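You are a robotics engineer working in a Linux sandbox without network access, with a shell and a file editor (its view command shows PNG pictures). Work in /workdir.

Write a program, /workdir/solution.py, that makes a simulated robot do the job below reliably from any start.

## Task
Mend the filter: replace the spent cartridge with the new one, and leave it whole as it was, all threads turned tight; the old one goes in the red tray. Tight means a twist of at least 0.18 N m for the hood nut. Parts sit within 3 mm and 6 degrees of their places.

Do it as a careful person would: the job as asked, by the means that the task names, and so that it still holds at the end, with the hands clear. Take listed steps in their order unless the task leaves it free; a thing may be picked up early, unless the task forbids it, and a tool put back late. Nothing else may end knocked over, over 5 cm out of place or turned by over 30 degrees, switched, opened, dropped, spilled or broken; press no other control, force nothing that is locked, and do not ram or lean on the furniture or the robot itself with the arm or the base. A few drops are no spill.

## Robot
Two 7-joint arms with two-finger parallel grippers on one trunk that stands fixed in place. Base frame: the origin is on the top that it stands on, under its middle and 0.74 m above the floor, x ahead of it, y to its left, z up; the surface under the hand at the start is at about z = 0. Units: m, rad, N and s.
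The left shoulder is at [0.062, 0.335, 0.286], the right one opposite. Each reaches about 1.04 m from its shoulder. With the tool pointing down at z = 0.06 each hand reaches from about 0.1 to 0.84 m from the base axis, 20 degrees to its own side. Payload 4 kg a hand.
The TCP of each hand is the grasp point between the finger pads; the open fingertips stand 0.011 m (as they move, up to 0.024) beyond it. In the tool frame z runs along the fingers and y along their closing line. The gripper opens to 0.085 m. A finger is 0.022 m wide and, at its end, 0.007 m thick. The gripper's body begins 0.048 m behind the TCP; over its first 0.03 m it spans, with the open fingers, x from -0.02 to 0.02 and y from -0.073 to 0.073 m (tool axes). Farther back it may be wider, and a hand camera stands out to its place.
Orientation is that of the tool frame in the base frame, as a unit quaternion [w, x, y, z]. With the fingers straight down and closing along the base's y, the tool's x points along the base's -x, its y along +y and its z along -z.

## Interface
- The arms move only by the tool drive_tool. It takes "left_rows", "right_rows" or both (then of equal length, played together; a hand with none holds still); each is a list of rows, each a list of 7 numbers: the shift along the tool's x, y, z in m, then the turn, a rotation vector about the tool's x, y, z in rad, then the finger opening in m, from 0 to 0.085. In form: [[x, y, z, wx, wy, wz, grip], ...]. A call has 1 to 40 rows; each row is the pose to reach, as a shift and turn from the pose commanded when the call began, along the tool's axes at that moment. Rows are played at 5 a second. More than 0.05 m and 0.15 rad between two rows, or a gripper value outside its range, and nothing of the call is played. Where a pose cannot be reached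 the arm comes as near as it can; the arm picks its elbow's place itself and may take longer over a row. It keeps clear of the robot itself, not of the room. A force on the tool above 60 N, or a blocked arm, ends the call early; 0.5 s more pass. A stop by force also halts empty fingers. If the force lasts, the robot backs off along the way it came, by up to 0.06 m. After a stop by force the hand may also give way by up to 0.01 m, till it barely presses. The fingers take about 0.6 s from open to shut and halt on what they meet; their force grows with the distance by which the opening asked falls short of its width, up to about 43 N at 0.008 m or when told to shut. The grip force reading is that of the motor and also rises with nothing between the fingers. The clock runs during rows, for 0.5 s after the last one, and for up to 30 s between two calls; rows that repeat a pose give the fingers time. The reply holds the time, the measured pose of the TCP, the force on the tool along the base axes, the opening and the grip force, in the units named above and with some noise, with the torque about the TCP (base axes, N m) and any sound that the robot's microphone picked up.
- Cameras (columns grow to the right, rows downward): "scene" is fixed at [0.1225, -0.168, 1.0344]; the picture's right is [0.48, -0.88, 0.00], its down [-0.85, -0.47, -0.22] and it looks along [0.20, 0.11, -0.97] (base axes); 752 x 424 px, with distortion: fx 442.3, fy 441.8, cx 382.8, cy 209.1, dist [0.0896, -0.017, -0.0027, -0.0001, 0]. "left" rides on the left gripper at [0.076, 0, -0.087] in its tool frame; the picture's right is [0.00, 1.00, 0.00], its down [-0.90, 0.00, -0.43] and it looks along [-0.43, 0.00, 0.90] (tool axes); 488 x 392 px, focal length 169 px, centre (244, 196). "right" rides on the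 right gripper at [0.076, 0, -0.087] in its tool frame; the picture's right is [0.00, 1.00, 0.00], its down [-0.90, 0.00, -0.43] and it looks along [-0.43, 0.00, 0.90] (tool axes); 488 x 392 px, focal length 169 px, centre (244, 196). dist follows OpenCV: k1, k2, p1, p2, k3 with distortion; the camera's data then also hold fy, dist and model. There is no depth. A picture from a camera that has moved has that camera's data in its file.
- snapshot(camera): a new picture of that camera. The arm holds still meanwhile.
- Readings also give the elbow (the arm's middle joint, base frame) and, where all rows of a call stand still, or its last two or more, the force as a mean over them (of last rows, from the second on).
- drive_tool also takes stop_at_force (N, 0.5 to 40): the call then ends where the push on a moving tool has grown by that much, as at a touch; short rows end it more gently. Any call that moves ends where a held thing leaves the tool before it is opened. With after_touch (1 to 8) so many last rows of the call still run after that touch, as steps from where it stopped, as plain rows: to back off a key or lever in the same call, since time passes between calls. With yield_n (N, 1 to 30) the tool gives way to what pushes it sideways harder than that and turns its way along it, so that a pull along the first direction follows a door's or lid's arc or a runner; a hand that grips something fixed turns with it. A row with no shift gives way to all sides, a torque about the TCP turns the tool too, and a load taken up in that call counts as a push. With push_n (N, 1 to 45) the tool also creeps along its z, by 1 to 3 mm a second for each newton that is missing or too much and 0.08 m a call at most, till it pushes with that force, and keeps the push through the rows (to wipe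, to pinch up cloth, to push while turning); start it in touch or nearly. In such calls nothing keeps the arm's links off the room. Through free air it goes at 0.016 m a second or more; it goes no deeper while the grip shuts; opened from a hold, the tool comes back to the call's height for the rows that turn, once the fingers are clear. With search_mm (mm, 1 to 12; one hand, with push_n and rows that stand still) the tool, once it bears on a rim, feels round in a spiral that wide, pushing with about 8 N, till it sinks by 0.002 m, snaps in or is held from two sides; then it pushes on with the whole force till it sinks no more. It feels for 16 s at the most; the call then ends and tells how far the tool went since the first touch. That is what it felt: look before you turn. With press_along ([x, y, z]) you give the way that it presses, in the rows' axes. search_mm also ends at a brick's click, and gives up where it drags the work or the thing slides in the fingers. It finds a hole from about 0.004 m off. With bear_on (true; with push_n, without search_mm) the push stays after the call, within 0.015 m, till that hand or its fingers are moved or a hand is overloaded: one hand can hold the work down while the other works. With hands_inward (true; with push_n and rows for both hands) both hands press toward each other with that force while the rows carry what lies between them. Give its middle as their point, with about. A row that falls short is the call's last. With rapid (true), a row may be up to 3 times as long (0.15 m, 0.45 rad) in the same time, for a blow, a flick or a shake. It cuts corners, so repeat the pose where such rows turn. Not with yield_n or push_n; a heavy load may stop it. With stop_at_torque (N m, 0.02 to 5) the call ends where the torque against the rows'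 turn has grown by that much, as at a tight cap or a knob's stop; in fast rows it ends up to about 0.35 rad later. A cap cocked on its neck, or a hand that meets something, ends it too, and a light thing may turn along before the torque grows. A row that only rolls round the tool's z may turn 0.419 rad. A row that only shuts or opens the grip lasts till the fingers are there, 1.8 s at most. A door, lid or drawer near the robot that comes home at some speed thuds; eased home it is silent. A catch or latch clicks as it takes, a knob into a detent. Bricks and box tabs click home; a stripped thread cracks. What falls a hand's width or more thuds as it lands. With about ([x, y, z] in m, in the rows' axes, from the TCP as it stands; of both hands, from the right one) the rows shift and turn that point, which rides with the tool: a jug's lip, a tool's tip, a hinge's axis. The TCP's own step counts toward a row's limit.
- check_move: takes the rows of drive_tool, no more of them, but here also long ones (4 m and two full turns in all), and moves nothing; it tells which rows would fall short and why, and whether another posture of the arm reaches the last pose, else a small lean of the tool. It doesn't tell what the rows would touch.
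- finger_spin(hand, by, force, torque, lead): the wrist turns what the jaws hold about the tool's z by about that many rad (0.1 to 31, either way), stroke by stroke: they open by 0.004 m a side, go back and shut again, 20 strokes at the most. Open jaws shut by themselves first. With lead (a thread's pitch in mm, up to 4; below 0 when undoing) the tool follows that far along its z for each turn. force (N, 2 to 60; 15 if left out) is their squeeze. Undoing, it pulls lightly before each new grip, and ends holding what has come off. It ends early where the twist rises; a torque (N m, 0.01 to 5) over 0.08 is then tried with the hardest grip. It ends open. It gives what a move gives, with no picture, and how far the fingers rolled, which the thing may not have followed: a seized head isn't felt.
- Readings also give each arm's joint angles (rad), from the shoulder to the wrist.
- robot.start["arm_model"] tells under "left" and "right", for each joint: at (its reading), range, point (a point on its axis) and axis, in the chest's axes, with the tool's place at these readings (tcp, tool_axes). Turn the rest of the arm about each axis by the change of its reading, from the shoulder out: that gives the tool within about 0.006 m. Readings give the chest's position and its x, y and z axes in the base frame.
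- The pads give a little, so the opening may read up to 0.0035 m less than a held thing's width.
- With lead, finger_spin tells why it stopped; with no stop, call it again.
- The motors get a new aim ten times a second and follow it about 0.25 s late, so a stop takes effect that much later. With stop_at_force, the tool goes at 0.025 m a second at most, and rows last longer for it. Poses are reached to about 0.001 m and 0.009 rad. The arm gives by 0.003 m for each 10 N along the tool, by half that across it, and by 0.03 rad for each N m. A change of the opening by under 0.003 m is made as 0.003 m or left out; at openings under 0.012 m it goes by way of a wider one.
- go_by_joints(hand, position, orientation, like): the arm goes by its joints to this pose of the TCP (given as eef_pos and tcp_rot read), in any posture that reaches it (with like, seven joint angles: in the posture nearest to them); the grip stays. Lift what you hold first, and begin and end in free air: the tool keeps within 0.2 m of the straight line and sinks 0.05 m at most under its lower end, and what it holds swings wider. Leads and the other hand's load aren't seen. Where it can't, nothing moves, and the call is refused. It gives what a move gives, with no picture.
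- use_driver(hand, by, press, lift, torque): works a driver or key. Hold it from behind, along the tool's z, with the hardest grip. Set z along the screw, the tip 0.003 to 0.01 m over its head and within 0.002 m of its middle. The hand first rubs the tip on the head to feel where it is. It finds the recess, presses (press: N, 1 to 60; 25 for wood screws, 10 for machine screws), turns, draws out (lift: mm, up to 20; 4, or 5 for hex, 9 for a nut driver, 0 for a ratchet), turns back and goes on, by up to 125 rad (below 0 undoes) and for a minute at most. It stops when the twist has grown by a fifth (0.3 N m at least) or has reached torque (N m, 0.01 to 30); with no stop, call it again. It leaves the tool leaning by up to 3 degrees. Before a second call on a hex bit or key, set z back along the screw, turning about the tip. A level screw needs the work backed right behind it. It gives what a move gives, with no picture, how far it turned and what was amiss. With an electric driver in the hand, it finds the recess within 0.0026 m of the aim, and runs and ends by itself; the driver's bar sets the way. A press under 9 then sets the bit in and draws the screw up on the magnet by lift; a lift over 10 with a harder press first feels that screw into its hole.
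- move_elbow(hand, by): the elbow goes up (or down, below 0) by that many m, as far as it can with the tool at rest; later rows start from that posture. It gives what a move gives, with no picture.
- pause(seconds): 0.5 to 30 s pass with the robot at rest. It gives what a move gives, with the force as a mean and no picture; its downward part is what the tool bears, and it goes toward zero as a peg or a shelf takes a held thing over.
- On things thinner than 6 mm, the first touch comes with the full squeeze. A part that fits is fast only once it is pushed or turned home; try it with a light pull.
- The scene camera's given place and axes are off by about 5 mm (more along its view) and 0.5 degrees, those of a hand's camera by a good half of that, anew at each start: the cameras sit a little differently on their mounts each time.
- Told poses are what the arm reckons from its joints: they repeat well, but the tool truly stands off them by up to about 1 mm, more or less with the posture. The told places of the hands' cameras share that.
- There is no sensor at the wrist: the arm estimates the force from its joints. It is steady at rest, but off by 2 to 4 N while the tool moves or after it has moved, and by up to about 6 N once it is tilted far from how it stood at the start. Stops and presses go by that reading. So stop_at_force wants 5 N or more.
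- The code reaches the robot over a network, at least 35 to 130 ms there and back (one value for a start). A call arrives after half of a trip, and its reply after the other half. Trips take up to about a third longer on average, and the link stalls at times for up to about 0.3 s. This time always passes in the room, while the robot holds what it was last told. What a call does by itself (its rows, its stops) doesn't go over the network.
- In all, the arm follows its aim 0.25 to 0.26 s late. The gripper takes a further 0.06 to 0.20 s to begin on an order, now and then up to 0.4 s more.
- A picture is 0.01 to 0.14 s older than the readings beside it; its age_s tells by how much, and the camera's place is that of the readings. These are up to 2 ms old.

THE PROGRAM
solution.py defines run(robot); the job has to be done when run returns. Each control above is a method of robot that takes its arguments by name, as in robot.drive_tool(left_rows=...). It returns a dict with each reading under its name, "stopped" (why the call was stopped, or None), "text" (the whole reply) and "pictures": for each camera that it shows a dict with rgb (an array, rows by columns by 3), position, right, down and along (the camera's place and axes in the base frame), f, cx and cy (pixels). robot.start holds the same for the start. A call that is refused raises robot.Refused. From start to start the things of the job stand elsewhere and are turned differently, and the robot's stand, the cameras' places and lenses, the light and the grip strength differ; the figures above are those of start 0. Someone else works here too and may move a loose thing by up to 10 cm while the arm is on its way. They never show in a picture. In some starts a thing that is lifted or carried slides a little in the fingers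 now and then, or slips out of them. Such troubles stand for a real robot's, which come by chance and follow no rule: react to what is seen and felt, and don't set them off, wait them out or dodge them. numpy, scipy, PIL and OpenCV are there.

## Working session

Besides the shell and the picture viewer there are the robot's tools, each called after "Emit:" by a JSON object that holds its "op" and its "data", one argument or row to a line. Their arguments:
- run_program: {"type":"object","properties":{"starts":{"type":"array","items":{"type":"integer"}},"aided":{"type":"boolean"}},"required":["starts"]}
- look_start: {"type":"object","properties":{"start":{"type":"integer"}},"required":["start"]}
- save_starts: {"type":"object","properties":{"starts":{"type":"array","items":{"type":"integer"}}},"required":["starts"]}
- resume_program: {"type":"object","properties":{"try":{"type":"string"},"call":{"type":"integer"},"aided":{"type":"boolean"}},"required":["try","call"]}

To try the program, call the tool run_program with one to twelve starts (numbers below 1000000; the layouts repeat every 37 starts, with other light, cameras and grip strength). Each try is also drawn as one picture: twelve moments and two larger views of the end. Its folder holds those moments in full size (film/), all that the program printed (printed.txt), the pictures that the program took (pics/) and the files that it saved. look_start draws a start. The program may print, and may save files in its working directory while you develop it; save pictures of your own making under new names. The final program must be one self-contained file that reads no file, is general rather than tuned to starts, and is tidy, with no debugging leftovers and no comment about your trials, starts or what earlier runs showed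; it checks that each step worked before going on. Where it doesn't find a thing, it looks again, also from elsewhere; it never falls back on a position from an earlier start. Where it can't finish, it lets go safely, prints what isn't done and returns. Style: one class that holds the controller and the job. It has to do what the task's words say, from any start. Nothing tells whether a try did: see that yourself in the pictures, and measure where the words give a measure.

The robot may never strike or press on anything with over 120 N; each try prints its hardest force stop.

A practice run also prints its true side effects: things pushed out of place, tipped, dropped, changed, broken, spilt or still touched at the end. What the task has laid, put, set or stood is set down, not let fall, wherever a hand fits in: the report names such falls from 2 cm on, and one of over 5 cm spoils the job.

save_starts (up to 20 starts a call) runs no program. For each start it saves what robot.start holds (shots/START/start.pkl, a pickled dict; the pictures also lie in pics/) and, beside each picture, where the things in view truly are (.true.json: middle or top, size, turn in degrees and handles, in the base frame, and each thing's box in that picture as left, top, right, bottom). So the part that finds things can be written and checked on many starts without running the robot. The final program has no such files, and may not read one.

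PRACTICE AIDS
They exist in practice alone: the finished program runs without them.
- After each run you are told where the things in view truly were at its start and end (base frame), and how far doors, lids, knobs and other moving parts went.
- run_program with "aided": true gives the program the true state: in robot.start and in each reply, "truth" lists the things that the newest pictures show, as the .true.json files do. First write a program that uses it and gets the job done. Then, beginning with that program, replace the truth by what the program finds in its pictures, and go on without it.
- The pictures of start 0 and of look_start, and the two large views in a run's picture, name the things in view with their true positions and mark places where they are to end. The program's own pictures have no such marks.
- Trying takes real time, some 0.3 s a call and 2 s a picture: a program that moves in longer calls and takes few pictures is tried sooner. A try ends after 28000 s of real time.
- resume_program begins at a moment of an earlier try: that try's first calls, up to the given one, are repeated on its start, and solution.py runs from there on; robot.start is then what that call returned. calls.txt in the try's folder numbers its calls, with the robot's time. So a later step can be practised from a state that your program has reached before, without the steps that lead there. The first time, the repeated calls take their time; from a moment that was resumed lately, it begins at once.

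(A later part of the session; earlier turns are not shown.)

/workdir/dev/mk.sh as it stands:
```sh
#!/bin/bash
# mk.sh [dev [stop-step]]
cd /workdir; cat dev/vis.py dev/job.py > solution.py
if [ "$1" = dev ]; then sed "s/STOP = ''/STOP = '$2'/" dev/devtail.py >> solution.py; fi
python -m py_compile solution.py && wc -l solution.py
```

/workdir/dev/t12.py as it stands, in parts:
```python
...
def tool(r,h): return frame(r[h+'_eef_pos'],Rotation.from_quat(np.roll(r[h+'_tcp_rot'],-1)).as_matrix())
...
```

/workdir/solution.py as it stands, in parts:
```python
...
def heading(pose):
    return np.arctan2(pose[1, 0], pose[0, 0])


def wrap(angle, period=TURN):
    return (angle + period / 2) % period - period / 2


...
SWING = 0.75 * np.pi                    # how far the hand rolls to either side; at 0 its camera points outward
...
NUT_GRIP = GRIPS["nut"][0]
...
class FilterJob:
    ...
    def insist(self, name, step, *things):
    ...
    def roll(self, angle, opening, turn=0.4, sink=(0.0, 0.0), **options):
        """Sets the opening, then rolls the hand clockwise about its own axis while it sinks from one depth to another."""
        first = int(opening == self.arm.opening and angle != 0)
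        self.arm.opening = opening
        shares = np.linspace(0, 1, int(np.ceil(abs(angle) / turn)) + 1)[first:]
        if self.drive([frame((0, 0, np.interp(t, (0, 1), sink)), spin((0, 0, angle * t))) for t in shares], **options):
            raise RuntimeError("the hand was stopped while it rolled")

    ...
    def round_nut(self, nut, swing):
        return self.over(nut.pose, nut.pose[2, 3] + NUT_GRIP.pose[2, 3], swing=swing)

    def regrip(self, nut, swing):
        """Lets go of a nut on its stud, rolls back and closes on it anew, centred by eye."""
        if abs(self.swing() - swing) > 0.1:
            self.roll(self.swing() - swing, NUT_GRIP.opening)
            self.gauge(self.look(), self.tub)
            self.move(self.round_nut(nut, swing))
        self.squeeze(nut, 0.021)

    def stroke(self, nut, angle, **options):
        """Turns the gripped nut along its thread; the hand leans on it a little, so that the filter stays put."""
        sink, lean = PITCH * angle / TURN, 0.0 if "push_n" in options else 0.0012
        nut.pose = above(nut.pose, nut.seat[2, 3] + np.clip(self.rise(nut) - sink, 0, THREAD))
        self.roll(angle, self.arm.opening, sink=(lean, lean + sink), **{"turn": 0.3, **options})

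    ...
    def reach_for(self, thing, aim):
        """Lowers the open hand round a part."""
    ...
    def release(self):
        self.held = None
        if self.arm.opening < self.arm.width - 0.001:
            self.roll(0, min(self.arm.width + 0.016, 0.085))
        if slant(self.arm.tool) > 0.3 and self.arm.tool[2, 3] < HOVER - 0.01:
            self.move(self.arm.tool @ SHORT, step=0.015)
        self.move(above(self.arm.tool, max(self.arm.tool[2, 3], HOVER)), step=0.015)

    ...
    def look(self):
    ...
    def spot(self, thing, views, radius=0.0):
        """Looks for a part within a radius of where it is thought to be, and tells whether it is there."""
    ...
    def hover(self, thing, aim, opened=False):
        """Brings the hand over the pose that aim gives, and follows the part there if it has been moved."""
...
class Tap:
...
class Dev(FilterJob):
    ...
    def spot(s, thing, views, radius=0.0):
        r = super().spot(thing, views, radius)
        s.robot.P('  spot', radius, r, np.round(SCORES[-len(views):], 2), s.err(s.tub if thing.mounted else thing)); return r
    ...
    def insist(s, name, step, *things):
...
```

```bash
cd /workdir && dev/mk.sh dev && cat >> solution.py <<'EOF'
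class Exp(Dev):
    def run(s):
        s.insist('survey', s.survey)
        s.grip = NUT_GRIP
        for nut, pushes in ((s.nuts[0], (15, 24)), (s.nuts[1], (32, 44))):
            s.hover(nut, lambda: s.round_nut(nut, SWING), True)
            s.reach_for(nut, lambda: s.round_nut(nut, SWING))
            for push in pushes:
                s.regrip(nut, SWING); s.roll(0, 0.0); s.roll(0, 0.0, push_n=push); t0 = s.arm.twist; out = []
                for k in range(14):
                    before = heading(s.tub.pose)
                    s.stroke(nut, 0.07, turn=0.07, push_n=push); v = s.look(); s.spot(s.tub, [v])
                    T = s.robot.truth; T = T['things'] if isinstance(T, dict) else T
                    tub = next(x for x in T if x['name'] == 'filter tub'); n = min((x for x in T if x['name'] == 'hood nut'), key=lambda x: np.linalg.norm(np.array(x['centre'])[:2] - s.arm.tool[:2, 3]))
                    out.append('%.2f/%d/%d' % (s.arm.twist - t0, (n['yaw'] - tub['yaw'] + 180) % 360 - 180, tub['yaw']))
                    if wrap(before - heading(s.tub.pose)) > 0.04: break
                last = s.arm.twist; z = s.arm.tool[2, 3]; s.roll(0, NUT_GRIP.opening)
                print(push, *out, 'drop %.2f z %.4f' % (last - s.arm.twist, z))
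            s.release()
def run(robot): Exp(Tap(robot)).run()
EOF
```

```text
1566 solution.py
```

Emit:
{"op": "run_program", "data": {
  "starts": [6,24,26],
  "aided": true
}}

```text
start 6: the program ran to its end; ended at 144 s after 146 calls; force stops 0; side effects: none; picture: runs/028_start6/film.png
truly, at the start (base frame, m): filter tub middle [0.232, -0.045, 0.033], turned -124.0 degrees; new cartridge middle [0.4, -0.032, 0.028], turned 6.0 degrees; fan hood middle [0.232, -0.045, 0.066], turned -124.0 degrees; hood nut middle [0.264, 0.004, 0.072], turned -124.0 degrees; hood nut middle [0.2, -0.093, 0.072], turned -124.0 degrees; red tray top [0.367, 0.153, 0.004], turned -58.0 degrees; fume filter leaflet middle [0.586, 0.058, 0.133], turned -85.0 degrees; scrap tray middle [0.367, 0.153, 0.013], turned -58.0 degrees; extruder cover middle [0.39, -0.395, 0.007], turned -84.0 degrees; extruder body middle [0.38, -0.495, 0.011], turned -98.0 degrees; tension lever middle [0.27, -0.429, 0.007], turned -80.0 degrees
truly, at the end (base frame, m): filter tub middle [0.233, -0.042, 0.033], turned -128.0 degrees; new cartridge middle [0.4, -0.032, 0.028], turned 6.0 degrees; fan hood middle [0.233, -0.042, 0.066], turned -128.0 degrees; hood nut middle [0.268, 0.004, 0.072], turned -171.0 degrees; hood nut middle [0.197, -0.088, 0.072], turned -155.0 degrees; red tray top [0.367, 0.153, 0.004], turned -58.0 degrees; scrap tray middle [0.367, 0.153, 0.013], turned -58.0 degrees; extruder cover middle [0.39, -0.395, 0.007], turned -84.0 degrees; tension lever middle [0.27, -0.429, 0.007], turned -80.0 degrees; extruder body middle [0.38, -0.495, 0.011], turned -98.0 degrees; pivot bush middle [0.28, -0.52, 0.008], turned -90.0 degrees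; fume filter leaflet middle [0.586, 0.058, 0.133], turned -85.0 degrees; extruder leaflet middle [0.609, -0.63, 0.133], turned -90.0 degrees
15 0.11/-3/-124 0.09/-7/-124 0.13/-11/-124 0.29/-16/-124 0.11/-19/-124 drop 0.24 z 0.1039
24 0.23/-19/-124 0.12/-19/-124 0.07/-19/-124 0.39/-19/-124 0.35/-21/-124 0.69/-25/-124 0.60/-28/-124 0.63/-31/-124 0.65/-35/-124 0.81/-37/-125 0.89/-41/-125 0.71/-42/-126 0.78/-43/-126 0.60/-43/-126 drop 0.50 z 0.0965
32 0.25/-3/-126 0.21/-7/-126 0.30/-10/-126 0.04/-10/-126 0.20/-11/-126 0.08/-11/-126 0.02/-11/-126 -0.12/-11/-126 -0.05/-10/-126 0.11/-10/-126 0.33/-12/-126 0.31/-15/-126 0.50/-18/-126 0.46/-21/-127 drop 0.48 z 0.0900
44 -0.06/-22/-126 0.53/-22/-126 0.75/-21/-127 0.50/-22/-127 0.68/-22/-127 0.54/-23/-127 0.43/-23/-127 0.34/-24/-127 0.59/-27/-127 0.93/-27/-127 0.93/-27/-127 0.95/-27/-127 0.97/-27/-127 0.80/-27/-127 drop 0.49 z 0.0761

start 24: the program ran to its end; ended at 153 s after 154 calls; force stops 0; side effects: none; picture: runs/028_start24/film.png
truly, at the start (base frame, m): filter tub middle [0.403, 0.01, 0.033], turned -72.0 degrees; new cartridge middle [0.39, -0.125, 0.028], turned -51.0 degrees; fan hood middle [0.403, 0.01, 0.066], turned -72.0 degrees; hood nut middle [0.385, 0.065, 0.072], turned -72.0 degrees; hood nut middle [0.421, -0.045, 0.072], turned -72.0 degrees; red tray top [0.213, -0.096, 0.004], turned -22.0 degrees; fume filter leaflet middle [0.605, 0.009, 0.133], turned -93.0 degrees; scrap tray middle [0.213, -0.096, 0.013], turned -22.0 degrees; extruder cover middle [0.39, -0.395, 0.007], turned -84.0 degrees; tension lever middle [0.27, -0.429, 0.007], turned -80.0 degrees
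truly, at the end (base frame, m): filter tub middle [0.424, 0.009, 0.033], turned -90.0 degrees; new cartridge middle [0.39, -0.125, 0.028], turned -51.0 degrees; fan hood middle [0.424, 0.009, 0.066], turned -90.0 degrees; hood nut middle [0.425, 0.067, 0.072], turned -126.0 degrees; hood nut middle [0.424, -0.049, 0.072], turned -124.0 degrees; red tray top [0.213, -0.096, 0.004], turned -22.0 degrees; fume filter leaflet middle [0.605, 0.009, 0.133], turned -93.0 degrees; scrap tray middle [0.213, -0.096, 0.013], turned -22.0 degrees; pivot bush middle [0.28, -0.52, 0.008], turned -90.0 degrees; extruder body middle [0.38, -0.495, 0.011], turned -98.0 degrees; tension lever middle [0.27, -0.429, 0.007], turned -80.0 degrees; extruder cover middle [0.39, -0.395, 0.007], turned -84.0 degrees; extruder leaflet middle [0.609, -0.63, 0.133], turned -90.0 degrees; feed knob middle [0.355, -0.73, 0.007], turned 90.0 degrees; idler bearing middle [0.28, -0.74, 0.004], turned -90.0 degrees
15 0.15/-3/-72 0.13/-6/-72 0.22/-10/-72 0.22/-14/-72 0.29/-17/-72 0.31/-20/-73 0.30/-22/-74 0.37/-25/-75 0.27/-26/-78 drop 0.29 z 0.1025
24 0.37/-26/-79 0.26/-27/-79 0.26/-27/-79 0.21/-27/-79 0.11/-27/-79 0.10/-27/-79 0.11/-28/-79 -0.01/-27/-79 0.34/-27/-79 0.58/-28/-79 0.42/-29/-81 0.48/-31/-83 0.48/-32/-85 0.45/-33/-86 drop 0.33 z 0.0919
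32 0.07/-2/-86 0.12/-2/-86 0.02/-2/-86 0.02/-2/-86 -0.15/-2/-86 -0.15/0/-86 0.09/-1/-86 0.27/-5/-86 0.29/-8/-86 0.41/-12/-86 0.26/-15/-86 0.37/-19/-86 0.43/-22/-86 0.50/-26/-86 drop 0.52 z 0.0858
44 -0.12/-25/-88 -0.02/-25/-88 0.35/-25/-88 0.33/-26/-88 0.33/-26/-88 0.34/-29/-88 0.56/-33/-88 0.95/-36/-88 0.94/-36/-88 0.77/-36/-88 0.76/-35/-89 0.65/-36/-89 0.55/-36/-89 0.53/-36/-89 drop 0.47 z 0.0762

start 26: the program ran to its end; ended at 159 s after 164 calls; force stops 0; side effects: none; picture: runs/028_start26/film.png
truly, at the start (base frame, m): filter tub middle [0.266, -0.091, 0.033], turned -105.0 degrees; new cartridge middle [0.255, -0.22, 0.028], turned 14.0 degrees; fan hood middle [0.266, -0.091, 0.066], turned -105.0 degrees; hood nut middle [0.281, -0.035, 0.072], turned -105.0 degrees; hood nut middle [0.251, -0.147, 0.072], turned -105.0 degrees; red tray top [0.305, 0.193, 0.004], turned -65.0 degrees; fume filter leaflet middle [0.541, -0.032, 0.133], turned -82.0 degrees; scrap tray middle [0.305, 0.193, 0.013], turned -65.0 degrees; extruder cover middle [0.34, -0.445, 0.007], turned -84.0 degrees; tension lever middle [0.22, -0.479, 0.007], turned -80.0 degrees; extruder body middle [0.33, -0.545, 0.011], turned -98.0 degrees; pivot bush middle [0.23, -0.57, 0.008], turned -90.0 degrees
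truly, at the end (base frame, m): filter tub middle [0.276, -0.09, 0.033], turned -112.0 degrees; new cartridge middle [0.255, -0.22, 0.028], turned 14.0 degrees; fan hood middle [0.276, -0.09, 0.066], turned -112.0 degrees; hood nut middle [0.298, -0.036, 0.072], turned -153.0 degrees; hood nut middle [0.254, -0.143, 0.072], turned -145.0 degrees; red tray top [0.305, 0.193, 0.004], turned -65.0 degrees; fume filter leaflet middle [0.541, -0.032, 0.133], turned -82.0 degrees; extruder cover middle [0.34, -0.445, 0.007], turned -84.0 degrees; pivot bush middle [0.23, -0.57, 0.008], turned -90.0 degrees; tension lever middle [0.22, -0.479, 0.007], turned -80.0 degrees; extruder body middle [0.33, -0.545, 0.011], turned -98.0 degrees; scrap tray middle [0.305, 0.193, 0.013], turned -65.0 degrees; feed knob middle [0.305, -0.78, 0.007], turned 90.0 degrees; idler bearing middle [0.23, -0.79, 0.004], turned -90.0 degrees; extruder leaflet middle [0.559, -0.68, 0.133], turned -90.0 degrees; drive gear middle [0.23, -0.85, 0.007], turned 90.0 degrees
15 0.27/-4/-105 0.20/-7/-105 0.23/-11/-105 0.16/-12/-105 0.10/-12/-105 0.23/-12/-105 0.17/-12/-105 0.08/-12/-105 0.37/-14/-105 0.37/-17/-105 0.37/-21/-105 0.46/-24/-105 0.55/-28/-105 0.48/-32/-105 drop 0.45 z 0.0985
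24 0.10/-32/-105 0.45/-32/-105 0.55/-32/-105 0.62/-33/-106 0.77/-37/-106 0.65/-40/-106 0.56/-40/-106 0.74/-41/-106 0.44/-41/-106 0.48/-41/-106 0.43/-41/-106 0.31/-41/-106 0.38/-41/-106 0.35/-41/-106 drop 0.02 z 0.0905
32 -0.11/0/-106 0.01/0/-106 0.13/2/-106 0.35/-1/-106 0.36/-5/-106 0.23/-8/-106 0.37/-12/-106 0.40/-16/-106 0.48/-19/-106 0.47/-22/-107 0.60/-25/-107 0.60/-29/-107 0.51/-32/-107 0.57/-33/-108 drop 0.31 z 0.0903
44 0.24/-33/-108 0.34/-32/-109 0.37/-33/-109 0.44/-33/-109 0.35/-33/-109 0.47/-33/-109 0.56/-33/-109 0.35/-33/-109 0.79/-33/-109 0.57/-34/-109 0.70/-34/-109 0.46/-34/-109 0.63/-33/-110 0.78/-33/-111 drop 0.69 z 0.0757
```

```bash
cd /workdir && wc -l dev/vis.py dev/job.py && sed -n 1,480p dev/job.py
```

```text
  540 dev/vis.py
  945 dev/job.py
 1485 total


# ---------------------------------------------------------------- the robot and its job

DOWN = frame(axes=np.diag([1.0, -1.0, -1.0]))
ASIDE = frame((0.045, 0, 0))            # from here, the camera has a free view of what was under the empty hand
BEHIND = frame((-0.075, 0, 0))          # and from here, of what was under the part in the hand
SHORT = frame((0, 0, -0.035))           # from here on, the fingers go straight along their length
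UPPER_ARM, FOREARM, WRIST = 0.42, 0.314, 0.31  # the lengths from shoulder to elbow, on to the wrist, and on to the TCP
NEAR, FAR = 0.26, 0.72                  # the wrist's least and greatest distance from the shoulder
SWING = 0.75 * np.pi                    # how far the hand rolls to either side; at 0 its camera points outward
BULK = np.array([(0.105, 0, -0.08, 0.02), (0, 0.075, -0.05, 0.02), (0, -0.075, -0.05, 0.02),  # balls round the hand's corners
                 (0, 0, -0.15, 0.06), (0, 0, -WRIST, 0.08)])                                  # and round its wrist
HOVER = 0.14                            # the empty hand clears the filter at this height
LEVEL = (0.01, 0.01, 0, 0, 0, 0.1)      # how a part that stands on the table may be off
LOOSE = (0.004,) * 3 + (0.1,) * 3       # and one that has fallen
PITCH, THREAD = 0.001, 0.006            # the thread's pitch, and how far a nut runs on it
TIGHT, MARGIN = 0.18, 0.11              # the twist that counts as tight, and how much more is asked for
BEARING = 15                            # the push on a nut that keeps the filter from turning along
ENTRY = {"nut": 0.008, "hood": 0.02, "new cartridge": 0.038}  # how far a part goes down over its studs or into the tub


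def grips(sides, width, jaws, ends, keep_upright=True):
    """Ways to take a part: from each of its like sides, with the fingers leaning by the given degrees from straight down
    and ending at the given place (mm). `rest` is how the part is then laid down, as nearly upright as may be."""
    width, jaws = width * MM, np.array(jaws, float)
    opening = min(1.2 * width + 0.009, 0.082)
    hand = gripper(np.eye(4), opening).shape
    found = []
    for lean, end in ends.items():
        along, down = (spin((-np.radians(angle), 0, 0)) @ (0, 0, -1) for angle in (lean, lean // 90 * 90))
        rest = frame(axes=[jaws, np.cross(jaws, down), -down]) if lean >= 90 else np.eye(4)
        detour = 6.0 * np.radians(lean) if keep_upright else 2.0 * (lean % 90 > 0)
        for yaw in np.arange(sides) * TURN / sides:
            for y in (jaws, -jaws):
                pose = frame(np.array(end) * MM - fingertip(width) * along, np.c_[np.cross(y, along), y, along])
                found.append(Record(pose=upright(yaw=yaw) @ pose, rest=rest @ upright(yaw=-yaw), lean=lean, detour=detour,
                                    width=width, opening=opening, hand=hand))
    return found


ROUND_CARTRIDGE = {0: (0, 0, 40), 45: (0, 8, 36), 90: (0, 10, 28), 135: (0, 8, 20), 180: (0, 0, 16)}
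GRIPS = {"nut": grips(12, 24, (1, 0, 0), {0: (0, 0, 26.4), 45: (0, -2.8, 32.2), 90: (0, -5, 35)})
         + grips(12, 15.5, (1, 0, 0), {135: (0, -2.8, 15.8), 180: (0, 0, 17)}),
         "hood": grips(1, 62, (0, 1, 0), {0: (0, 0, 7.7), 180: (0, 0, 16)})
         + grips(2, 62, (1, 0, 0), {45: (0, 15, 15), 90: (0, 14, 13), 135: (0, 18, 19)}),
         "new cartridge": grips(4, 50, (1, 0, 0), ROUND_CARTRIDGE) + grips(4, 56, (0, 0, 1), {90: (0, 10, 28)}),
         "spent cartridge": grips(4, 50, (1, 0, 0), ROUND_CARTRIDGE, False) + grips(4, 56, (0, 0, 1), {90: (0, 10, 28)}, False)}
NUT_GRIP = GRIPS["nut"][0]


def above(pose, height):
    return frame((*pose[:2, 3], height), pose[:3, :3])


def lifted(pose, rise):
    return above(pose, pose[2, 3] + rise)


def levelled(pose, height=0.0):
    return upright(*pose[:2, 3], height, heading(pose))


def tilt(tool):
    """The turn about a level axis that takes the tool from pointing straight down to the way it points."""
    x, y, z = tool[:3, 2]
    return np.array([y, -x, 0]) * np.arccos(np.clip(-z, -1, 1)) / max(np.hypot(x, y), 1e-9)


def plumbed(tool):
    return frame(tool[:3, 3], spin(-tilt(tool)) @ tool[:3, :3])


def misfit(a, b):
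    """How far two poses lie apart across the table, for a part about 0.1 m long."""
    return gap(a, b) + 0.05 * Rotation.from_matrix(a[:3, :3] @ b[:3, :3].T).magnitude()


class FilterJob:
    """Takes the filter apart, changes its cartridge and builds it up again. What goes amiss raises RuntimeError."""

    def __init__(self, robot):
        self.robot = robot
        start = robot.start
        self.arms = []
        for name in ("left", "right"):
            model = start["arm_model"][name]
            self.arms.append(Record(name=name, opening=min(start[name + "_width"], 0.085), mount=None, bias=np.zeros(3),
                                    shoulder=start["chest position"] + np.array(model["point"][1]) @ start["chest axes"],
                                    sense=np.sign(np.dot(model["axis"][6], model["tool_axes"][2]))))
        self.arm, self.held, self.hold, self.grip = None, None, None, None
        self.note(start)
        for arm in self.arms:
            arm.goal, arm.camera = arm.tool, np.linalg.inv(arm.tool) @ make_view(start["pictures"][arm.name]).told
        # A part's seat is its place in the tub's frame; it is mounted while it sits there.
        self.tub = part("tub", seat=np.eye(4), mounted=True)
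        self.hood = part("hood", seat=upright(z=0.046), mounted=True)
        self.nuts = [part("nut", seat=upright(x, 0, 0.052), mounted=True) for x in (0.058, -0.058)]
        self.spent = part("spent cartridge", seat=upright(z=0.008), mounted=True)
        self.new = part("new cartridge", seat=upright(z=0.008))
        self.tray = part("tray")
        self.leaflet = part("leaflet")
        self.parts = [self.hood, self.tub, *self.nuts, self.spent, self.new, self.tray, self.leaflet]
        self.surveyed, self.bad_spots, self.shunned, self.home = [], [], [], None

    # ------------------------------------------------------------ the job

    def run(self):
        steps = [("find the parts", self.survey),
                 ("take the first nut off", self.put_aside, self.nuts[0]),
                 ("take the second nut off", self.put_aside, self.nuts[1]),
                 ("take the hood off", self.put_aside, self.hood),
                 ("put the spent cartridge in the tray", self.discard),
                 ("put the new cartridge in", self.put_on, self.new),
                 ("put the hood on", self.put_on, self.hood),
                 ("put the first nut on", self.put_on, self.nuts[0]),
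                 ("tighten the first nut", self.tighten, self.nuts[0]),
                 ("put the second nut on", self.put_on, self.nuts[1]),
                 ("tighten the second nut", self.tighten, self.nuts[1]),
                 ("set the filter straight", self.straighten),
                 ("check the result", self.inspect)]
        for k, (name, *step) in enumerate(steps):
            if not self.insist(name, *step):
                self.give_up()
                print("Not done:", "; ".join(later[0] for later in steps[k:]))
                return
        print("The filter is mended.")

    def insist(self, name, step, *things):
        for attempt in range(8):
            try:
                if attempt:
                    self.draw_back()
                step(*things)
                return True
            except (RuntimeError, self.robot.Refused) as trouble:
                print(f"While trying to {name}: {trouble}")
        return False

    def give_up(self):
        for step in (self.draw_back, self.park):
            try:
                step()
            except (RuntimeError, self.robot.Refused) as trouble:
                print(f"While letting go: {trouble}")

    def survey(self):
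        """Finds the parts, and measures the filter and the hand's camera against each other."""
        pictures = self.robot.start["pictures"]
        self.surveyed = [make_view(pictures["scene"])] + [
            make_view(pictures[arm.name], screens=[gripper(arm.tool, arm.width)]) for arm in self.arms]
        for thing in (self.leaflet, self.tub, self.tray, self.new):
            if thing.pose is None:
                self.spot(thing, self.surveyed, 0.8)
        self.choose_arm(self.tub, self.tray, self.new)
        for thing in (self.tray, self.new):
            if thing.pose is None and not self.spot(thing, self.surveyed[3:], 0.8):
                self.seek(thing)
        self.choose_arm(self.tub, self.tray, self.new)

    def put_aside(self, thing):
        if thing.mounted:
            self.pick(thing, self.tub)
        self.stand_up(thing)

    def stand_up(self, thing):
        """Leaves a part standing on the table; one that has fallen over is righted a quarter turn at a time."""
        for _ in range(7):
            self.park()
            if thing.fallen:
                self.locate(thing)
            if not thing.fallen:
                return
            self.pick(thing, thing)
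        raise RuntimeError(f"the {thing.kind} doesn't come to stand upright")

    def discard(self):
        for _ in range(3):
            if self.held is self.spent and self.grip.lean % 90 == 0:
                break
            self.park()
            if self.spent.fallen:
                self.locate(self.spent)
            self.pick(self.spent, self.tray)

        def ground():
            out = self.tray.pose[:2, 3] - self.arm.shoulder[:2]
            reach = np.linalg.norm(out)
            shift = np.clip(np.clip(reach, NEAR, FAR - 0.03) - reach, -0.017, 0.017) * out / reach
            floor = upright(*shift, 0.004) @ self.tray.pose
            return min((turned(floor, k * TURN / 4) for k in range(4)), key=lambda pose: self.strain(self.laying(pose)))

        self.hover(self.tray, lambda: self.laying(ground()))
        self.set_down(ground())
        if self.spent.fallen:
            self.locate(self.spent)
        self.hover(self.tray, lambda: self.over(self.tray.pose, swing=np.clip(self.swing(), -SWING, SWING)))
        if np.abs(apply(np.linalg.inv(self.tray.pose), self.middle(self.spent))).max() > 0.042:
            raise RuntimeError("the spent cartridge isn't in the tray")

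    def put_on(self, thing):
        """Sets a part on its seat, or a nut on its stud."""
        if thing is self.new and not self.tub.oriented:
            self.park()
            self.orient(self.tub)
        if self.held is not thing or thing.fallen:
            self.stand_up(thing)
            self.pick(thing, self.tub, thing.seat)
        rest, entry = THREAD if thing.kind == "nut" else 0, ENTRY[thing.kind]

        def aim():
            seat = lifted(self.tub.pose @ thing.seat, rest)
            if thing.kind != "nut":
                return self.carrying(seat)
            across = heading(seat) + TURN / 4 + heading(self.hold)
            return self.handiest([self.carrying(upright(*seat[:3, 3], across + k * np.pi)) for k in (0, 1)])

        self.hover(self.tub, aim)
        if thing is self.new and not self.tub.oriented:
            raise RuntimeError("the tub has been moved")
        self.travel(aim())
        self.gauge(self.look(), self.tub, 0.003)
        for k in range(6):
            self.move(lifted(aim(), entry + 0.006), step=0.012)
            self.gauge(self.look(), self.tub, 0.003)
            probe = frame(spin((0, 0, 2.4 * k)) @ (0.0006 * (k > 1), 0, 0)) @ aim()
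            self.move(lifted(probe, entry + 0.003))
            if self.bear_down(probe):
                break
            self.move(lifted(self.arm.tool, 0.005), step=0.003)
        else:
            thing.fallen, thing.oriented, self.tub.oriented = True, False, False
            raise RuntimeError(f"the {thing.kind} doesn't go into its place")
        thing.mounted, self.held = True, None
        thing.pose = lifted(self.tub.pose @ thing.seat, rest)
        self.release()
        if not self.seated(thing):
            thing.mounted, thing.fallen = False, True
            raise RuntimeError(f"the {thing.kind} doesn't sit in its place")

    def seated(self, thing):
        view = self.look()
        if not self.spot(self.tub, [view]):
            view = self.hover(self.tub, lambda: self.over(self.tub.pose))
        seat = thing.pose
        fit([view], self.scene(), [([thing], (0.002, 0.002, 0.002, 0.02, 0.02, 0.05))])
        off = np.linalg.norm(thing.pose[:3, 3] - seat[:3, 3])
        thing.pose = seat
        return thing.fitted > 0.4 and off < 0.003

    def straighten(self):
        """Slides the filter back to where it stood, if turning the nuts has shifted it."""
        self.hover(self.tub, lambda: self.over(self.tub.pose))
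        if misfit(self.tub.pose, self.home) > 0.02:
            self.grasp(self.hood, self.home @ self.hood.seat)
            hold = np.linalg.inv(self.arm.tool) @ self.tub.pose
            self.move(self.home @ np.linalg.inv(hold), step=0.006, turn=0.05, stop_at_force=15)
            place(self.group(self.tub), levelled(self.arm.tool @ hold) @ self.hood.seat)
            self.release()
            self.home = self.tub.pose

    def inspect(self):
        self.hover(self.tub, lambda: self.handiest([self.over(self.tub.pose, yaw=heading(self.tub.pose) + k * TURN / 4)
                                                    for k in (-1, 1)]))
        for thing in (self.hood, *self.nuts):
            if not self.seated(thing):
                raise RuntimeError(f"the {thing.kind} doesn't sit in its place")
        self.move(self.leaned(above(self.arm.tool, 0.22)))

    # ------------------------------------------------------------ the nuts

    def roll(self, angle, opening, turn=0.4, sink=(0.0, 0.0), **options):
        """Sets the opening, then rolls the hand clockwise about its own axis while it sinks from one depth to another."""
        first = int(opening == self.arm.opening and angle != 0)
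        self.arm.opening = opening
        shares = np.linspace(0, 1, int(np.ceil(abs(angle) / turn)) + 1)[first:]
        if self.drive([frame((0, 0, np.interp(t, (0, 1), sink)), spin((0, 0, angle * t))) for t in shares], **options):
            raise RuntimeError("the hand was stopped while it rolled")

    def rise(self, nut):
        return nut.pose[2, 3] - nut.seat[2, 3]

    def round_nut(self, nut, swing):
        return self.over(nut.pose, nut.pose[2, 3] + NUT_GRIP.pose[2, 3], swing=swing)

    def regrip(self, nut, swing):
        """Lets go of a nut on its stud, rolls back and closes on it anew, centred by eye."""
        if abs(self.swing() - swing) > 0.1:
            self.roll(self.swing() - swing, NUT_GRIP.opening)
            self.gauge(self.look(), self.tub)
            self.move(self.round_nut(nut, swing))
        self.squeeze(nut, 0.021)

    def stroke(self, nut, angle, **options):
        """Turns the gripped nut along its thread; the hand leans on it a little, so that the filter stays put."""
        sink, lean = PITCH * angle / TURN, 0.0 if "push_n" in options else 0.0012
        nut.pose = above(nut.pose, nut.seat[2, 3] + np.clip(self.rise(nut) - sink, 0, THREAD))
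        self.roll(angle, self.arm.opening, sink=(lean, lean + sink), **{"turn": 0.3, **options})

    def unscrew(self, nut):
        """Undoes a nut, and ends holding it just over its stud."""
        self.grip = NUT_GRIP
        self.hover(nut, lambda: self.round_nut(nut, -SWING), True)
        self.reach_for(nut, lambda: self.round_nut(nut, -SWING))
        if self.rise(nut) < 0.0001:
            self.squeeze(nut, 0.0)
            self.stroke(nut, -0.8, turn=0.1, push_n=BEARING)
        for _ in range(int((THREAD - self.rise(nut)) / PITCH * np.pi / SWING) + 2):
            self.regrip(nut, -SWING)
            self.stroke(nut, -2 * SWING)
        self.take(nut)
        self.move(lifted(self.arm.goal, 0.012), step=0.004)
        view, group, before, shares = self.look(), self.group(self.tub), self.hood.pose, []
        for rise in (0, 0.012):
            place(group, lifted(before, rise))
            fit([view], self.scene(), [(group, (0.001, 0.001, 0, 0, 0, 0.03))], (3, 2, 1.5))
            shares.append(2 * self.hood.fitted + self.tub.fitted)
        place(group, before)
        if shares[1] > shares[0]:
            self.move(lifted(self.arm.goal, -0.012), step=0.003)
            self.held, nut.mounted, nut.pose = None, True, lifted(self.tub.pose @ nut.seat, THREAD - PITCH)
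            self.stroke(nut, 2 * SWING)
            raise RuntimeError("the filter came up with the nut")

    def tighten(self, nut):
        """Runs a nut down, then bears on it and turns it in small steps till the twist is enough."""
        self.grip = NUT_GRIP
        self.hover(nut, lambda: self.round_nut(nut, SWING), True)
        self.reach_for(nut, lambda: self.round_nut(nut, SWING))
        while self.rise(nut) > 1.2 * PITCH:
            self.regrip(nut, SWING)
            self.stroke(nut, 2 * SWING)
        readings, slides = [], 0
        for _ in range(8):
            self.regrip(nut, SWING)
            self.roll(0, 0.0)
            while self.swing() > -SWING:
                before = heading(self.tub.pose)
                self.stroke(nut, 0.21, turn=0.07, push_n=BEARING)
                readings.append(self.arm.twist)
                if not self.spot(self.tub, [self.look()]):
                    raise RuntimeError("the filter isn't seen under the hand")
                slid = wrap(before - heading(self.tub.pose)) > 0.04
                slides += slid
                if slid or readings[-1] - np.percentile(readings, 40) > TIGHT + MARGIN / 2:
                    break
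            # The reading has an offset that stays while the arm is at rest: what drops as the fingers open is the twist.
            self.roll(0, NUT_GRIP.opening)
            twist = readings[-1] - self.arm.twist
            # Pressed on the table like this, the filter itself turns only under a twist well above the one asked for.
            if twist > TIGHT + MARGIN or slides > 1:
                print(f"A nut is tight; the twist on it read {twist:.2f} N m.")
                nut.pose = self.tub.pose @ nut.seat
                self.release()
                return
        raise RuntimeError("the nut doesn't get tight")

    # ------------------------------------------------------------ taking and leaving parts

    def pick(self, thing, to, seat=None):
        """Takes a part up, held so that the same hand can bring it to another part, or to a seat on that."""
        self.choose_arm(thing, to)
        if thing.kind == "nut" and thing.mounted:
            self.unscrew(thing)
        else:
            self.grasp(thing, None if seat is None or thing.kind == "nut" else to.pose @ seat)
            self.take(thing)
        self.move(self.leaned(above(self.arm.goal, self.safe_height())), step=0.012)

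    def grasp(self, thing, goal):
        """Closes the fingers on a part, in a way that also suits the pose it is to be brought to."""
        def cost(grip):
            there = 0 if goal is None else self.strain(goal @ grip.pose) - self.strain(thing.pose @ grip.pose)
            return self.awkwardness(thing, thing.pose, grip) + max(there, 0)

        def aim():
            self.grip = min((grip for grip in GRIPS[thing.kind] if thing.fallen or grip.lean == 0), key=cost)
            return self.leaned(thing.pose @ self.grip.pose)

        for _ in range(3):
            if thing is self.new and not (thing.oriented or thing.fallen):
                self.orient(thing)
            self.hover(thing, aim, True)
            if thing is not self.new or thing.oriented or thing.fallen:
                break
        else:
            raise RuntimeError(f"the {thing.kind} doesn't stay where it is")
        hold = np.linalg.inv(thing.pose) @ aim()
        self.reach_for(thing, lambda: thing.pose @ hold)
        self.squeeze(thing, self.grip.width - 0.008)
        self.gauge(self.look(), thing)

    def reach_for(self, thing, aim):
        """Lowers the open hand round a part."""
        if misfit(aim() @ SHORT, self.arm.tool) > 0.002:
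            self.move(above(aim() @ SHORT, self.arm.tool[2, 3]))
        for short in (SHORT, np.eye(4)):
            if self.feel(aim() @ short, 0.005, 10):
                self.shunned.append(aim())
                raise RuntimeError(f"the fingers met something on their way to the {thing.kind}")
            self.gauge(self.look(), thing)
        self.move(aim())

    def squeeze(self, thing, opening):
        self.roll(0, opening)
        if not -0.0025 < self.arm.width - self.grip.width < 0.0055:
            raise RuntimeError(f"the fingers didn't close on the {thing.kind}")

    def take(self, thing):
        self.held, self.hold, thing.mounted = thing, np.linalg.inv(self.arm.tool) @ thing.pose, False

    def carrying(self, pose):
        """The tool's pose that puts the held part at a pose."""
        return pose @ np.linalg.inv(self.hold)

    def bear_down(self, tool):
        """Lowers the held part till it bears, and tells whether that was at the given pose of the tool."""
        for _ in range(3):
            height = self.arm.tool[2, 3]
            if not self.move(lifted(tool, -0.007), step=0.002, stop_at_force=7):
                return False
            if self.arm.tool[2, 3] < tool[2, 3] + 0.0025:
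                return True
            if self.arm.tool[2, 3] > height - 0.006:
                return False
        return False

    def laying(self, ground):
        """The tool's pose that lays the held part down, as its grip allows, at a pose on a level surface."""
        rest = ground @ self.grip.rest
        rest[:2, 3] -= self.middle(self.held, rest)[:2] - ground[:2, 3]
        tool = self.leaned(self.carrying(rest), strict=False)
        return lifted(tool, ground[2, 3] - lowest(self.held, tool @ self.hold))

    def set_down(self, ground):
        thing = self.held
        self.travel(self.laying(ground))
        doubtful = not self.gauge_hold(self.look())
        tool = self.laying(ground)
        touched = self.feel(lifted(tool, 0.008), 0.005, 10) or self.feel(lifted(tool, -0.025), 0.002, 7)
        rise = self.arm.tool[2, 3] - tool[2, 3]
        if not touched or rise > 0.02:
            raise RuntimeError(f"the {thing.kind} didn't come to rest where it should")
        self.release()
        thing.fallen = self.grip.lean >= 90 or doubtful or abs(rise) > 0.005
        if not thing.fallen:
            thing.pose = levelled(thing.pose, ground[2, 3])
            thing.fallen = not self.spot(thing, [self.look()])

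    def release(self):
        self.held = None
        if self.arm.opening < self.arm.width - 0.001:
            self.roll(0, min(self.arm.width + 0.016, 0.085))
        if slant(self.arm.tool) > 0.3 and self.arm.tool[2, 3] < HOVER - 0.01:
            self.move(self.arm.tool @ SHORT, step=0.015)
        self.move(above(self.arm.tool, max(self.arm.tool[2, 3], HOVER)), step=0.015)

    def park(self):
        """Lays the held part on a free spot of the table, so that it can be taken again."""
        thing = self.held
        if thing is None:
            return

        def cost(ground):
            tool = self.laying(ground)
            total = self.strain(tool) + self.crowding(tool, self.grip, thing) + 10 * gap(ground, self.tub.pose)
            if self.grip.lean >= 90 and thing is not self.spent:
                onward = [grip for grip in GRIPS[thing.kind] if grip.lean == self.grip.lean // 90 * 90 - 45]
                total += min(self.awkwardness(thing, tool @ self.hold, grip) for grip in onward)
            return total

        ground = min((upright(*spot, 0, k * TURN / 12) for spot in self.free_spots(thing) for k in range(12)), key=cost)
        self.bad_spots.append(ground[:2, 3])
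        self.set_down(ground)
        self.bad_spots.pop()

    def free_spots(self, thing):
        """A few bare places near the filter, with as much room as may be for a part and for the hand that takes it."""
        wanted = {"nut": 0.06, "hood": 0.095}.get(thing.kind, 0.08) + 0.03 * (self.grip.lean > 0)
        span = np.arange(-0.4, 0.4, 0.005)
```

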